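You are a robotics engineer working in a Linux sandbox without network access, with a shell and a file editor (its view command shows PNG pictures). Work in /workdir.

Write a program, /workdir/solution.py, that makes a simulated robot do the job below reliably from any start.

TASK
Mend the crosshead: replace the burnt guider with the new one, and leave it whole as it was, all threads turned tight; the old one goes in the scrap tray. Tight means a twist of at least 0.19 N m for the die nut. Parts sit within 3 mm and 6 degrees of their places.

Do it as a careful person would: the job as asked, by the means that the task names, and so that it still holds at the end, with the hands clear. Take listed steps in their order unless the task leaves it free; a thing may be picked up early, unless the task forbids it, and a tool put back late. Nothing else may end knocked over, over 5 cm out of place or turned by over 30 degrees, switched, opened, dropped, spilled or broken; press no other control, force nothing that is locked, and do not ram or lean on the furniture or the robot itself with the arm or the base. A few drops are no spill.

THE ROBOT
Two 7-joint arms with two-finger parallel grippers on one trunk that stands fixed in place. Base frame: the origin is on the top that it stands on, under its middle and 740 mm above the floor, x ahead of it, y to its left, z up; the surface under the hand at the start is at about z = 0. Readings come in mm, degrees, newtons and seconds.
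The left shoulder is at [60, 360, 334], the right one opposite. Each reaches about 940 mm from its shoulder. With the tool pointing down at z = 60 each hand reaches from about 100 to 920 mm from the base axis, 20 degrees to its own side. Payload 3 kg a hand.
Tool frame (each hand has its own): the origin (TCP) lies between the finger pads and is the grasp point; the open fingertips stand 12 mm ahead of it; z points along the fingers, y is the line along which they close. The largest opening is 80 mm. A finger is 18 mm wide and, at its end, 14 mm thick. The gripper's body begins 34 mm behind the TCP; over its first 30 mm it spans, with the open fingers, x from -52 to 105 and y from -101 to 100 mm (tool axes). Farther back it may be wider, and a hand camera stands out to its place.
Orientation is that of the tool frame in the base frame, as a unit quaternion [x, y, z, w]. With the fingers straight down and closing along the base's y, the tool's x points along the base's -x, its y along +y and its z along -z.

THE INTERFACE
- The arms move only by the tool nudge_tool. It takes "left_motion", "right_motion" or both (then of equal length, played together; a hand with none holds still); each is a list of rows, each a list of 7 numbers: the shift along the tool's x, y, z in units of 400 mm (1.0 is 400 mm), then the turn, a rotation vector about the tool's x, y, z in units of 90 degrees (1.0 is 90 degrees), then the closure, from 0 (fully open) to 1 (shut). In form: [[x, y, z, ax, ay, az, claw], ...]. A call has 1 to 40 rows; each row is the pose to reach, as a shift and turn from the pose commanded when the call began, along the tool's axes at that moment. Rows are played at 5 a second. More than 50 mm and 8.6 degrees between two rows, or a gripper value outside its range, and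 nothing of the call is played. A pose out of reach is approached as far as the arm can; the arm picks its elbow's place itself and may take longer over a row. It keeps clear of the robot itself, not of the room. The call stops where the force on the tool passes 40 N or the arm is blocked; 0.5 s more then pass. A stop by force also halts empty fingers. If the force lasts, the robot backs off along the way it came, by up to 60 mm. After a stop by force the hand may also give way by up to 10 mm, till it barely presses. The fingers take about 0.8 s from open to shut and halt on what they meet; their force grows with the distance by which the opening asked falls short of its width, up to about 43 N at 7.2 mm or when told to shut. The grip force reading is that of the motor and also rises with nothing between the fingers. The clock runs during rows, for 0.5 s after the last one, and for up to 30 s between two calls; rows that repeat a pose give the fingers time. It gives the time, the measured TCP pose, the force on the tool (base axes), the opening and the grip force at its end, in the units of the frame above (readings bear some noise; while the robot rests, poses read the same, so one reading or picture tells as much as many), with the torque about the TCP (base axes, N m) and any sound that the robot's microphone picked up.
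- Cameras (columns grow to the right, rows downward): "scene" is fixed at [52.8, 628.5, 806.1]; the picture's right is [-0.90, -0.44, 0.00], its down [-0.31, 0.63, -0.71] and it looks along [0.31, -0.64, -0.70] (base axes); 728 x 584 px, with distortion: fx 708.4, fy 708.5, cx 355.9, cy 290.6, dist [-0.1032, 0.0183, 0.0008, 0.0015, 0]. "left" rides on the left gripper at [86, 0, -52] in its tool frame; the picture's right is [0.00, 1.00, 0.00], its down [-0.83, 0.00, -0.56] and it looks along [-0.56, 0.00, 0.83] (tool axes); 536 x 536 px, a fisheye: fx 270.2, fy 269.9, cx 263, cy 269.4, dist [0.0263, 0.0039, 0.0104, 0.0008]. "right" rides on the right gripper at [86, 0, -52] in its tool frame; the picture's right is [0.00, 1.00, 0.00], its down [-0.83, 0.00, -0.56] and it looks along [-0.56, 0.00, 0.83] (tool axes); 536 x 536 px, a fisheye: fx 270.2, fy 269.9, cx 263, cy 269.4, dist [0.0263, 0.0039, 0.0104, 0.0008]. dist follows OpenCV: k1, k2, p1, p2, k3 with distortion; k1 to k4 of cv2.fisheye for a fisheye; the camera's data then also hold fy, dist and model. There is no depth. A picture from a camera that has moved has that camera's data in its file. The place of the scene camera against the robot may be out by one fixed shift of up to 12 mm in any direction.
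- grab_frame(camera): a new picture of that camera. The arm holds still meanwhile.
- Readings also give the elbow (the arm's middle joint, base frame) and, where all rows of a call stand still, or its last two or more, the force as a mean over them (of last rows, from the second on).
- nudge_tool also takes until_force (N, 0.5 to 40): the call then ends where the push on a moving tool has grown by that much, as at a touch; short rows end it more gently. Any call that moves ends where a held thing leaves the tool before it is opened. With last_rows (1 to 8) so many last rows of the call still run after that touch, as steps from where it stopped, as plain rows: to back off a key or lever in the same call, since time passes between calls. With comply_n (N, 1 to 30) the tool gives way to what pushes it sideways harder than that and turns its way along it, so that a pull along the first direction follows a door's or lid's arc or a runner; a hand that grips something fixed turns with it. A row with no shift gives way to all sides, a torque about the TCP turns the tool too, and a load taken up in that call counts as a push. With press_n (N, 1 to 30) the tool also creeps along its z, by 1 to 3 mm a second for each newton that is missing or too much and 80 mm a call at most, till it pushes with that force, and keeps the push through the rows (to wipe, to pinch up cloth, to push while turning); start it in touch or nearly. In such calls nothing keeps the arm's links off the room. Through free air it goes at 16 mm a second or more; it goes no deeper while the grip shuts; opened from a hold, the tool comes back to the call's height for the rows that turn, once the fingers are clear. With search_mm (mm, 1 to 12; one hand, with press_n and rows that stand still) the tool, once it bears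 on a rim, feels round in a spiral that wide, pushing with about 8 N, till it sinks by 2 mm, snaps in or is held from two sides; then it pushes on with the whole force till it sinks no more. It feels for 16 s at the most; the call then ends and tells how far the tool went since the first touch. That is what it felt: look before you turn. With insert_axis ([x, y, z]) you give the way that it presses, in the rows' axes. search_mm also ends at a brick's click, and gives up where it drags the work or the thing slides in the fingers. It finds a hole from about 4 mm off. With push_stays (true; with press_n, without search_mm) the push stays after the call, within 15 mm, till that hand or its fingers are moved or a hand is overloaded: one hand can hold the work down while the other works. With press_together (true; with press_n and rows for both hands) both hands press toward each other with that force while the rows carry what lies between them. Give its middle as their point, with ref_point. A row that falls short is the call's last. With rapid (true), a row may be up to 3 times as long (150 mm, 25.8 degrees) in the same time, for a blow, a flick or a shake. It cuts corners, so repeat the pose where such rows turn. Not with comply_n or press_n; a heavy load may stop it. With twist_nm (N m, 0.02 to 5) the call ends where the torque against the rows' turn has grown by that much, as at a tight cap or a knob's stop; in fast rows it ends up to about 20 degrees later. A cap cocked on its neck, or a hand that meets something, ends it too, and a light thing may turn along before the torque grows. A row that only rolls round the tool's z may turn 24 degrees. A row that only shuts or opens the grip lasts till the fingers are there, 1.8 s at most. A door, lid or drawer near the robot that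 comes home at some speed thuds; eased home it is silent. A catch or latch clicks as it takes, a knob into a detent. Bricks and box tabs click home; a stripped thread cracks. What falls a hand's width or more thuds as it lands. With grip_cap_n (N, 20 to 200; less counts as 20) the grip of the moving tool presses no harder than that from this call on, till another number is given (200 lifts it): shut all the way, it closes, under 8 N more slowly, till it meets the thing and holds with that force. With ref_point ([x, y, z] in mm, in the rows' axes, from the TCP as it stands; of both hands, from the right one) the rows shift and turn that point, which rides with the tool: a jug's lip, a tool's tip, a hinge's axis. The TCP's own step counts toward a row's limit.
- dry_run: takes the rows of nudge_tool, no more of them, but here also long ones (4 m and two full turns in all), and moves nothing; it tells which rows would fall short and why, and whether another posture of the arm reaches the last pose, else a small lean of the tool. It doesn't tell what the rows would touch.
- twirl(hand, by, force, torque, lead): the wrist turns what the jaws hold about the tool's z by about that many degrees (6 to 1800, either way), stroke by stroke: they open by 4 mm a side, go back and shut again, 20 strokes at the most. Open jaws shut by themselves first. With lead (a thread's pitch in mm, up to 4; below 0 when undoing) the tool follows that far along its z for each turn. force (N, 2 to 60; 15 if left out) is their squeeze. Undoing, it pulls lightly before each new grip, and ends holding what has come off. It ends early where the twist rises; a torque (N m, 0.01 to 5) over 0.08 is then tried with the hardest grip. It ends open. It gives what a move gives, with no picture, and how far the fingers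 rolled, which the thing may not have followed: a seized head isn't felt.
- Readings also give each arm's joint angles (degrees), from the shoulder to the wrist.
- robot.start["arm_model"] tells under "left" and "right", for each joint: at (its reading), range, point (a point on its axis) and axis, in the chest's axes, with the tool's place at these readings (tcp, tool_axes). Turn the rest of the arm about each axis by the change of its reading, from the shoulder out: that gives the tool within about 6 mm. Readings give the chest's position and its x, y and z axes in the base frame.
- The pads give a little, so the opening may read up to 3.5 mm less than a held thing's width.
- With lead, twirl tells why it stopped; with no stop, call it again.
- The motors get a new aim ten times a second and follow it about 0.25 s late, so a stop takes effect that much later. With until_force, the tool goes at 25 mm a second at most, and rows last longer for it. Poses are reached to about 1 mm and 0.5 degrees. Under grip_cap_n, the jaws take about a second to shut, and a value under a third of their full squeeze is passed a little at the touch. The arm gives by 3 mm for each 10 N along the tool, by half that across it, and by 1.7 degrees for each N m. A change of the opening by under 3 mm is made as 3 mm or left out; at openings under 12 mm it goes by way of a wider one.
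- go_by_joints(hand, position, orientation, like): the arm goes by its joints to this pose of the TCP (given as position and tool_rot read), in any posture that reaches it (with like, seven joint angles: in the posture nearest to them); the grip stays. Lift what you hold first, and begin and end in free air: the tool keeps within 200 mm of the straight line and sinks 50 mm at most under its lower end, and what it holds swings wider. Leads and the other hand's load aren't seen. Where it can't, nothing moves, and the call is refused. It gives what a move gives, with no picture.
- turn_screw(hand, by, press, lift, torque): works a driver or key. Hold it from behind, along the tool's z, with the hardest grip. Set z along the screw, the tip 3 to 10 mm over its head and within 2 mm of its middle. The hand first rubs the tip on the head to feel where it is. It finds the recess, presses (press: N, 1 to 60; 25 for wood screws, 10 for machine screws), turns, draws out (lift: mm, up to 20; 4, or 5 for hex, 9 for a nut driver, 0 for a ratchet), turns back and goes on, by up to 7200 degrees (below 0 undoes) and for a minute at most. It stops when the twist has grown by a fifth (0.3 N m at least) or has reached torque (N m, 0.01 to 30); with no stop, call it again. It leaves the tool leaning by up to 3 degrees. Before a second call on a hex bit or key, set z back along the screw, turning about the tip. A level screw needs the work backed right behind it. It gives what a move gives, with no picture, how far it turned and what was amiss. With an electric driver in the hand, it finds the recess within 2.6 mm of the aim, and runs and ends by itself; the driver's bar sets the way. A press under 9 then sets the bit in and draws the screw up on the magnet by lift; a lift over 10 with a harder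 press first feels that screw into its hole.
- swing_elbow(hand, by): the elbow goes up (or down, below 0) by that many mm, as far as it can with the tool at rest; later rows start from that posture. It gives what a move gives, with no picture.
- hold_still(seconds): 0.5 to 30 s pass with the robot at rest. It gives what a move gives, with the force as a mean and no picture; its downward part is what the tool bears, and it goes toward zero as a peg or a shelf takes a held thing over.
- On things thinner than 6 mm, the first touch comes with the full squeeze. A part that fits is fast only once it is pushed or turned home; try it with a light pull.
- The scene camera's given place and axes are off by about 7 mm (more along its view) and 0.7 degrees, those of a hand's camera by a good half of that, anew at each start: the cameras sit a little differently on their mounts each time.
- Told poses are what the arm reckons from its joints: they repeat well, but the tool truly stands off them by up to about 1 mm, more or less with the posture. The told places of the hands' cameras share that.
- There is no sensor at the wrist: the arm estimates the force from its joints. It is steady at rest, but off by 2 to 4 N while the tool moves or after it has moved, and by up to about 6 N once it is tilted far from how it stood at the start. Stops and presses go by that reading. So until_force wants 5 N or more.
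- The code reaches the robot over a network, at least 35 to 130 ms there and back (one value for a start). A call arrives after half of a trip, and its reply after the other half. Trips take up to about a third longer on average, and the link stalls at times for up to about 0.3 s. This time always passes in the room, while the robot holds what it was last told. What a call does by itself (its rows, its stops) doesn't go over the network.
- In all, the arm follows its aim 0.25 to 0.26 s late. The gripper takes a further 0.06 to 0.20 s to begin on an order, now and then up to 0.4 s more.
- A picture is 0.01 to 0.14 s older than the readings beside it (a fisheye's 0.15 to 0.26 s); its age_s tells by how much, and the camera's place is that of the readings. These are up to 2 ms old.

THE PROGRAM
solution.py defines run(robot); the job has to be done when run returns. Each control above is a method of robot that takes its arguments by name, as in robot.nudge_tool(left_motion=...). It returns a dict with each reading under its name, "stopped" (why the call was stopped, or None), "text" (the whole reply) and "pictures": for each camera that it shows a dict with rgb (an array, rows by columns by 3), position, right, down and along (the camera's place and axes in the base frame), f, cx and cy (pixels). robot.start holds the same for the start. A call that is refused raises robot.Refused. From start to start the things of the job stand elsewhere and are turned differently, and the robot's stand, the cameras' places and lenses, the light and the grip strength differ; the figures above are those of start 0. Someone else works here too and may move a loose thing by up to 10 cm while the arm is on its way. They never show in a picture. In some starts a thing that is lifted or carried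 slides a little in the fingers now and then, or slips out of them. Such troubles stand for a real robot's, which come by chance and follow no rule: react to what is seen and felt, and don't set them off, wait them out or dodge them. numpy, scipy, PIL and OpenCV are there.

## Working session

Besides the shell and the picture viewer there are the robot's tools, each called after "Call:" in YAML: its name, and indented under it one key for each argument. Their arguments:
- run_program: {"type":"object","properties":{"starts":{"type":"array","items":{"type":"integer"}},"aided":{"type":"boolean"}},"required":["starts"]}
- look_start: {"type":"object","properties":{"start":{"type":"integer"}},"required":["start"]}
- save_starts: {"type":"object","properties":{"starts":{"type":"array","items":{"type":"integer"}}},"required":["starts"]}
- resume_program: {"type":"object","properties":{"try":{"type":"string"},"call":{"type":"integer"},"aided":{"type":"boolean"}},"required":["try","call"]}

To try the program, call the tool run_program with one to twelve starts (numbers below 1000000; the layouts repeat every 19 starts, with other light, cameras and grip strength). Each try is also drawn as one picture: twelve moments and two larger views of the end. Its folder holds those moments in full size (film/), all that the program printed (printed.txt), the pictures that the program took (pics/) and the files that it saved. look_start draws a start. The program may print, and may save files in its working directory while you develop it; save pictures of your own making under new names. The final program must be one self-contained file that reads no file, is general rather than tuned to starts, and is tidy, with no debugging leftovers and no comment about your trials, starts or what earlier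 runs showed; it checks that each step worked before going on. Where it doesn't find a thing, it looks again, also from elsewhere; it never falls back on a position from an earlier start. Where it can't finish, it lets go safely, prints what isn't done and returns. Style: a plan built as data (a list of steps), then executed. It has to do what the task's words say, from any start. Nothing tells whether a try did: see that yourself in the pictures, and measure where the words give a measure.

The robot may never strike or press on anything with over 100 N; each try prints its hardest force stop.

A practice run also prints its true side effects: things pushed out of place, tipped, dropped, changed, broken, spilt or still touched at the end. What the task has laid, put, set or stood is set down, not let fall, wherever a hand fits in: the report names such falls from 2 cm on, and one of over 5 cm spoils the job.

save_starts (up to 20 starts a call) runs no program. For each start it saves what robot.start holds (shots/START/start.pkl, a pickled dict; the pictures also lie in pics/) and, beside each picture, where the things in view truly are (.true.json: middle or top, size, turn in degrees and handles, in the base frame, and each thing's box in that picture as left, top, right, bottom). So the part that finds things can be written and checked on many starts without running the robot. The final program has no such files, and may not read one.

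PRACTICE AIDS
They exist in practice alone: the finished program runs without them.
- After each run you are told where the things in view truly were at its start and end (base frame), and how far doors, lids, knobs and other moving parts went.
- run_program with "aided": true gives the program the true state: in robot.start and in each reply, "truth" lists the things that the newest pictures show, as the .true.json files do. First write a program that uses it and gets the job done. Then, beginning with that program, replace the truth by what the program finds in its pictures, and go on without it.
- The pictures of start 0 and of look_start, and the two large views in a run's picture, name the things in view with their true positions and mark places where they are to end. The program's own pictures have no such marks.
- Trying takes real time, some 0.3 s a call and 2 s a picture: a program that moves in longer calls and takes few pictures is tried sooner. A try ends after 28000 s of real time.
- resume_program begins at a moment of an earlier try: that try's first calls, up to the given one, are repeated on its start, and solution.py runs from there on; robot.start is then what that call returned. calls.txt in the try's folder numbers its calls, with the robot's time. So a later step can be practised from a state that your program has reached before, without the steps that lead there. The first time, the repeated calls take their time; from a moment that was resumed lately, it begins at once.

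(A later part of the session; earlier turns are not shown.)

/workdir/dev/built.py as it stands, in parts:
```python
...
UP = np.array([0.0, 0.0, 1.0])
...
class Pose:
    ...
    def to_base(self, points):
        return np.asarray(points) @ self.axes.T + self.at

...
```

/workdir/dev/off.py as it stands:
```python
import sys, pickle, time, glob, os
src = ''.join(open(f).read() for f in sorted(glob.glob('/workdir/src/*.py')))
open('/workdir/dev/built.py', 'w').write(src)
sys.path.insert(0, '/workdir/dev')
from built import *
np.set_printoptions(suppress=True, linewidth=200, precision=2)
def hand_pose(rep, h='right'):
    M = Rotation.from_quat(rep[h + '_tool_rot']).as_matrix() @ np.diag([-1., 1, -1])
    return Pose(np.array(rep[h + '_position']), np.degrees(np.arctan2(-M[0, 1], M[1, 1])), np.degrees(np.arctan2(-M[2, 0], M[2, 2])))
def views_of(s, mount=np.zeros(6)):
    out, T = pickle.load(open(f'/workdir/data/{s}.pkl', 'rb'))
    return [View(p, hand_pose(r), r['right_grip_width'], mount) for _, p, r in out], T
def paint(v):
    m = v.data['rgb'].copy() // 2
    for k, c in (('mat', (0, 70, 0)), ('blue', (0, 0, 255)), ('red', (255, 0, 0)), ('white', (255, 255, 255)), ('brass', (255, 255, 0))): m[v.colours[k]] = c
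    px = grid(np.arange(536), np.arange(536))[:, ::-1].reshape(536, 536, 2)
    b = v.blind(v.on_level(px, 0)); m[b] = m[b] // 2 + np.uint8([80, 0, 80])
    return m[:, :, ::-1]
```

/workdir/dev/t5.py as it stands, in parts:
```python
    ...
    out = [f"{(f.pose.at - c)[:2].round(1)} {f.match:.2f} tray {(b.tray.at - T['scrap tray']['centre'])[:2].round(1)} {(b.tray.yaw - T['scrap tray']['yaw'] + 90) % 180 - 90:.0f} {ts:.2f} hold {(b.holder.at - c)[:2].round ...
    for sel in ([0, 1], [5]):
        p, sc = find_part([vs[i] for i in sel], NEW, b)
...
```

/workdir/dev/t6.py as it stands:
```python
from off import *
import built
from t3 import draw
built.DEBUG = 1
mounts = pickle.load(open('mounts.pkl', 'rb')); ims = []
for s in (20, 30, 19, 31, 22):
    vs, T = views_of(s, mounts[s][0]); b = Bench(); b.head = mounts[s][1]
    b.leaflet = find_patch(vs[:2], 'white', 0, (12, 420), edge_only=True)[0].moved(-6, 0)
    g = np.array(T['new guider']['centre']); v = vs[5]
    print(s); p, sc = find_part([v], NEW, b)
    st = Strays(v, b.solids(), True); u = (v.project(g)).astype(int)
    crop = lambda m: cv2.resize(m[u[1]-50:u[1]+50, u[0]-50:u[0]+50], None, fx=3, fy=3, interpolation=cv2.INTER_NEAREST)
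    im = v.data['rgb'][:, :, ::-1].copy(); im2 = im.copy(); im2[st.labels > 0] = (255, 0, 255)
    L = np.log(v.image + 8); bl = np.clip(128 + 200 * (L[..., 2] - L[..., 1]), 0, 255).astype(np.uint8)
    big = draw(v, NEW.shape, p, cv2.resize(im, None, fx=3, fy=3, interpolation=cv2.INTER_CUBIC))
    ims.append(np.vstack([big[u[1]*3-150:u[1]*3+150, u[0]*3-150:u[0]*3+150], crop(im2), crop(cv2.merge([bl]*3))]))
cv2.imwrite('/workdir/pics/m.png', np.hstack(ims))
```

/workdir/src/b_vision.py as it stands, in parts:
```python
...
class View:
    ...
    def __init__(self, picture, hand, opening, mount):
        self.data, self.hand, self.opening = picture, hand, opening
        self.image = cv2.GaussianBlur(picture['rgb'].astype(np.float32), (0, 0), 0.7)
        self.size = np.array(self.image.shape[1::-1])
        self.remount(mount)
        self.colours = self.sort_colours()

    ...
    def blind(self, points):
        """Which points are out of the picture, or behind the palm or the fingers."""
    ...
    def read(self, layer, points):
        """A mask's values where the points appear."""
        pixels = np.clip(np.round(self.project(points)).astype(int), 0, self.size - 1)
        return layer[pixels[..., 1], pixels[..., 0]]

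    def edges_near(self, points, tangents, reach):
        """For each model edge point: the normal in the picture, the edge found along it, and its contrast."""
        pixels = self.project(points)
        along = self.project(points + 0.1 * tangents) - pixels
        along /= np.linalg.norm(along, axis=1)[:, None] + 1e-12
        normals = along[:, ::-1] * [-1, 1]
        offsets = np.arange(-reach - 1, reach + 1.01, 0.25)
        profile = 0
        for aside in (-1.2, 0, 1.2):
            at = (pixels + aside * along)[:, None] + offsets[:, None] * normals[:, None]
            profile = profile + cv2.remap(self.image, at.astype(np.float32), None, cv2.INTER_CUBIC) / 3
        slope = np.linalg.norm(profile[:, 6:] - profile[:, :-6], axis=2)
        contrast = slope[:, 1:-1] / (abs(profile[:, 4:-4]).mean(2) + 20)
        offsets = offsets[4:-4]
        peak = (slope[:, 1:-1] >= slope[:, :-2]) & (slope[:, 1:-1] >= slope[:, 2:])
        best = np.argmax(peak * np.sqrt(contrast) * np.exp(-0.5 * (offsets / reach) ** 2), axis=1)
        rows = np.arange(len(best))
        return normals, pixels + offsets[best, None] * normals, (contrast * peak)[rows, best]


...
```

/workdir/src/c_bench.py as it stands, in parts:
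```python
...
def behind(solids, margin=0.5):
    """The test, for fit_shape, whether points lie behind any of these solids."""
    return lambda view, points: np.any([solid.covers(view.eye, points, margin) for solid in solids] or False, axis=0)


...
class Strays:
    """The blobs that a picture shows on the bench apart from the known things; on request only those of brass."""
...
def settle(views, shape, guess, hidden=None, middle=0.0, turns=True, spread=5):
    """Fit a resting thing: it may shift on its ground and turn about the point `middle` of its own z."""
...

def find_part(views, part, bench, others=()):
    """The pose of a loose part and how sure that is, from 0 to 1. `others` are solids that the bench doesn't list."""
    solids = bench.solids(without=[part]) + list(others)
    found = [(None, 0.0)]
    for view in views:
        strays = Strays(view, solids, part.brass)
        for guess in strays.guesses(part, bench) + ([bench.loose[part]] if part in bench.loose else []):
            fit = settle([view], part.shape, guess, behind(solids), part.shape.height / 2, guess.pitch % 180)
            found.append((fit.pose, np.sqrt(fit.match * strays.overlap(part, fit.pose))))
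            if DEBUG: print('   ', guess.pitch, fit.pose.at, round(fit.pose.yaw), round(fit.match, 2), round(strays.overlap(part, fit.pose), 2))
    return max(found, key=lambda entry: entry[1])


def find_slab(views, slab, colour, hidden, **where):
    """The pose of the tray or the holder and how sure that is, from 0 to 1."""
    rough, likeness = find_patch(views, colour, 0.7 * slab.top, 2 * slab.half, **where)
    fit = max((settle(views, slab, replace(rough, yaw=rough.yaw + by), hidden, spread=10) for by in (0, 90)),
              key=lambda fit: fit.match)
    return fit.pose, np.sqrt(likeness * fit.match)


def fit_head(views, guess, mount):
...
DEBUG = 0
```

View /workdir/pics/m.png

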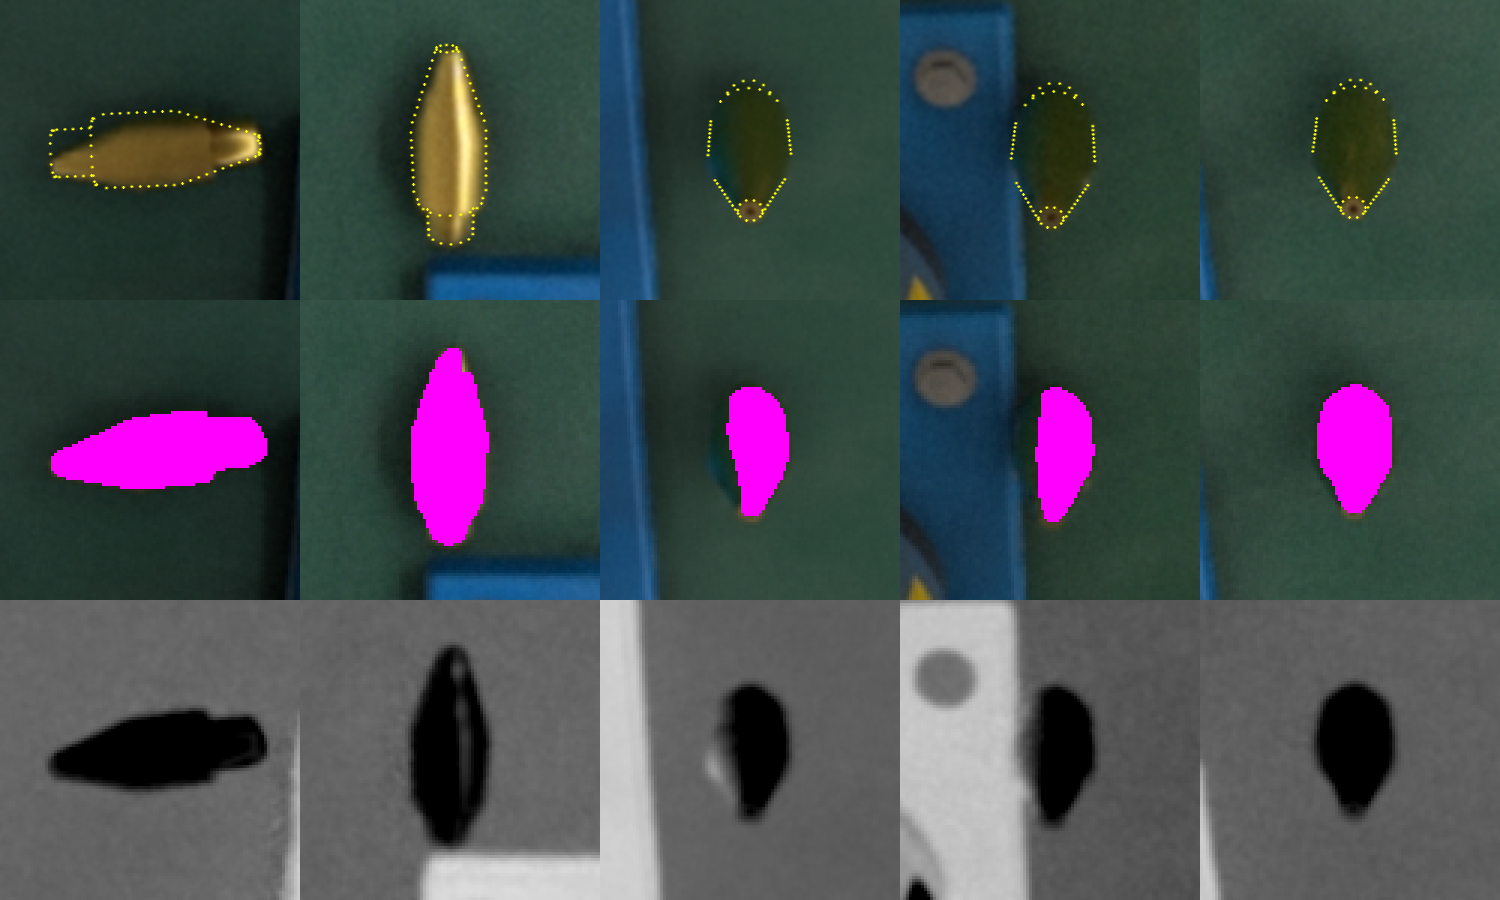

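```bash
cd /workdir && python - <<'EOF'
s = open('/workdir/src/b_vision.py').read()
s = s.replace('''        self.image = cv2.GaussianBlur(picture['rgb'].astype(np.float32), (0, 0), 0.7)
''', '''        self.image = cv2.GaussianBlur(picture['rgb'].astype(np.float32), (0, 0), 0.7)
        red, green, blue = np.log(self.image + 12).transpose(2, 0, 1)
        self.tones = cv2.merge([KL * np.sqrt(self.image.mean(2) + 8), KC * (red - green), KC * (blue - green)])
''')
s = s.replace("cv2.remap(self.image, at", "cv2.remap(self.tones, at")
s = s.replace("contrast = slope[:, 1:-1] / (abs(profile[:, 4:-4]).mean(2) + 20)", "contrast = slope[:, 1:-1]")
s += "KL, KC = 0.3, 2.0\n"
open('/workdir/src/b_vision.py','w').write(s)
s = open('/workdir/src/c_bench.py').read()
old = s[s.index('def find_part('):s.index('def find_slab')]
new = '''def find_part(views, part, bench, others=()):
    """The pose of a loose part and how sure that is, from 0 to 1. `others` are solids that the bench doesn't list."""
    solids = bench.solids(without=[part]) + list(others)
    hidden, middle = behind(solids), part.shape.height / 2
    strays = [Strays(view, solids, part.brass) for view in views]

    def overlap(pose):
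        points = pose.to_base(np.outer((0.3, 1, 1.7), UP * middle))
        return np.mean([blobs.overlap(part, pose) for blobs in strays
                        if (~blobs.view.blind(points) & ~hidden(blobs.view, points)).sum() > 1] or 0)

    guesses = sorted((guess for blobs in strays for guess in blobs.guesses(part, bench)), key=overlap)[-6:]
    found = [(None, 0.0)]
    for guess in guesses + ([bench.loose[part]] if part in bench.loose else []):
        fit = settle(views, part.shape, guess, hidden, middle, turns=guess.pitch % 180)
        found.append((fit.pose, np.sqrt(fit.match * overlap(fit.pose))))
        if DEBUG: print('   ', guess.pitch, fit.pose.at, round(fit.pose.yaw), round(fit.match, 2), round(overlap(fit.pose), 2))
    return max(found, key=lambda entry: entry[1])


'''
s = s.replace(old, new)
open('/workdir/src/c_bench.py','w').write(s)
EOF
cd dev && python t6.py && sed -i 's/for sel in (\[0, 1\], \[5\])/for sel in ([0, 1, 2, 3, 4], [5])/' t5.py && python t5.py
```

```text
20
    0 [298.55  74.03   0.  ] 0 0.33 0.38
    90 [277.5   81.68   9.  ] 7 0.79 0.9
    90 [326.13  87.17   9.  ] 186 0.54 0.8
30
    0 [360.3  -13.39   0.  ] 0 0.57 0.69
    90 [360.66 -32.43   9.  ] 91 0.65 0.87
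    90 [359.86  13.18   9.  ] 271 0.82 0.92
19
    90 [220.23 104.84   9.  ] 91 0.37 0.45
    90 [223.62 160.45   9.  ] 261 0.35 0.5
    0 [219.6 126.2   0. ] 0 0.69 0.65
31
    90 [187.84 131.93   9.  ] 93 0.47 0.43
    90 [191.74 187.46   9.  ] 257 0.45 0.49
    0 [185.56 153.04   0.  ] 0 0.62 0.63
22
    90 [153.1  -61.38   9.  ] 87 0.38 0.56
    90 [152.83  -6.54   9.  ] 274 0.36 0.6
    0 [154.78 -39.34   0.  ] 0 0.67 0.83
19 [ 0.4 -0.7] 0.74 tray [ 2.2 -1.4] -0 0.81 hold [ -50. -198.] 0.78 | [ 0.6 -0.7] 0 0 0.54 | [ 0.5 -0.8] 0 0 0.68 6.0
20 [ 0.2 -0.2] 0.74 tray [ 2.  -1.4] -1 0.86 hold [ -49. -198.] 0.81 | [ 1.1 -0.7] 90 8 0.77 | [ 0.3 -0.1] 90 8 0.84 6.4
21 [0.5 0.8] 0.73 tray [ 0.6 -0.1] -1 0.75 hold [ -49. -195.] 0.74 | [0.1 0.1] 0 0 0.67 | [0.9 1.2] 0 0 0.67 6.3
22 [-0.2 -1.1] 0.76 tray [ 0.5 -1.3] -1 0.79 hold [ -50. -197.] 0.83 | [-0.6 -1.7] 0 0 0.73 | [-0.3 -1.3] 0 0 0.74 5.9
23 [-0.6  0.7] 0.72 tray [1.  1.4] -0 0.73 hold [ -50. -196.] 0.78 | [-0.4 -0. ] 0 0 0.67 | [-0.2  0.6] 0 0 0.72 6.8
24 [-0.   0.9] 0.75 tray [ 0.3 -0.7] -1 0.76 hold [ -50. -196.] 0.78 | [-0.7  0.5] 0 0 0.71 | [0.  0.7] 0 0 0.75 6.3
25 [-0.  -1.1] 0.77 tray [ 1.6 -2.1] 0 0.83 hold [ -49. -197.] 0.83 | [-0.2 -2.2] 0 0 0.74 | [-0.  -0.8] 0 0 0.76 6.0
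26 [ 0.9 -0.7] 0.70 tray [ 2.9 -1.9] -0 0.77 hold [ -49. -198.] 0.78 | [ 0.3 -0.3] 0 0 0.50 | [ 1.2 -0.4] 0 0 0.66 6.1
27 [-0.5 -1. ] 0.78 tray [-0.  -1.2] -1 0.80 hold [ -50. -197.] 0.83 | [-0.6 -1.8] 0 0 0.73 | [-0.6 -0.8] 0 0 0.71 6.8
28 [ 0.2 -1.1] 0.73 tray [ 0.5 -3.7] -0 0.69 hold [ -49. -205.] 0.77 | [ 0.6 -1.8] 0 0 0.71 | [ 0.4 -1.1] 0 0 0.75 6.1
29 [ 1.2 -0.4] 0.76 tray [ 2.9 -2.6] 0 0.75 hold [ -49. -198.] 0.83 | [ 2.4 -0.8] 0 0 0.73 | [1.5 0.2] 0 0 0.78 6.0
30 [ 0.4 -0.8] 0.70 tray [ 4.3 -1.7] 1 0.82 hold [ -50. -197.] 0.75 | [ 1.2 -2.4] 90 269 0.80 | [ 1.1 -1.2] 90 271 0.88 5.9
31 [-0.8 -0.3] 0.73 tray [ 1.8 -1.1] 0 0.83 hold [ -50. -198.] 0.79 | [ 0.1 -0.4] 0 0 0.46 | [ 0.5 -0.1] 0 0 0.63 5.6
32 [-1.2 -0.1] 0.76 tray [0.7 0.3] -0 0.80 hold [ -51. -196.] 0.83 | [-1.1  0.2] 0 0 0.73 | [-0.5 -0.1] 0 0 0.74 5.8
33 [ 0.2 -1.3] 0.71 tray [ 0.7 -2.4] -0 0.75 hold [ -51. -197.] 0.77 | [-0.1 -2.9] 0 0 0.67 | [-0.1 -1.5] 0 0 0.74 6.0
34 [0.9 0.6] 0.78 tray [3.7 0. ] 1 0.76 hold [ -48. -195.] 0.83 | [1.1 0.3] 0 0 0.77 | [0.9 0.7] 0 0 0.73 5.8
35 [ 0.4 -0.4] 0.71 tray [ 3.9 -1.5] -0 0.77 hold [ -49. -203.] 0.74 | [-0.6 -0.1] 0 0 0.64 | [0.1 0.1] 0 0 0.61 6.0
36 [0.  0.2] 0.72 tray [-2.4 -0.3] -0 0.87 hold [ -49. -198.] 0.74 | [-0.   0.6] 0 0 0.56 | [0.2 0.4] 0 0 0.64 5.8
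37 [ 0.3 -0.7] 0.76 tray [ 0.6 -1.2] 0 0.75 hold [ -50. -197.] 0.80 | [ 0.  -0.7] 0 0 0.71 | [ 0.4 -0.4] 0 0 0.74 6.0
```

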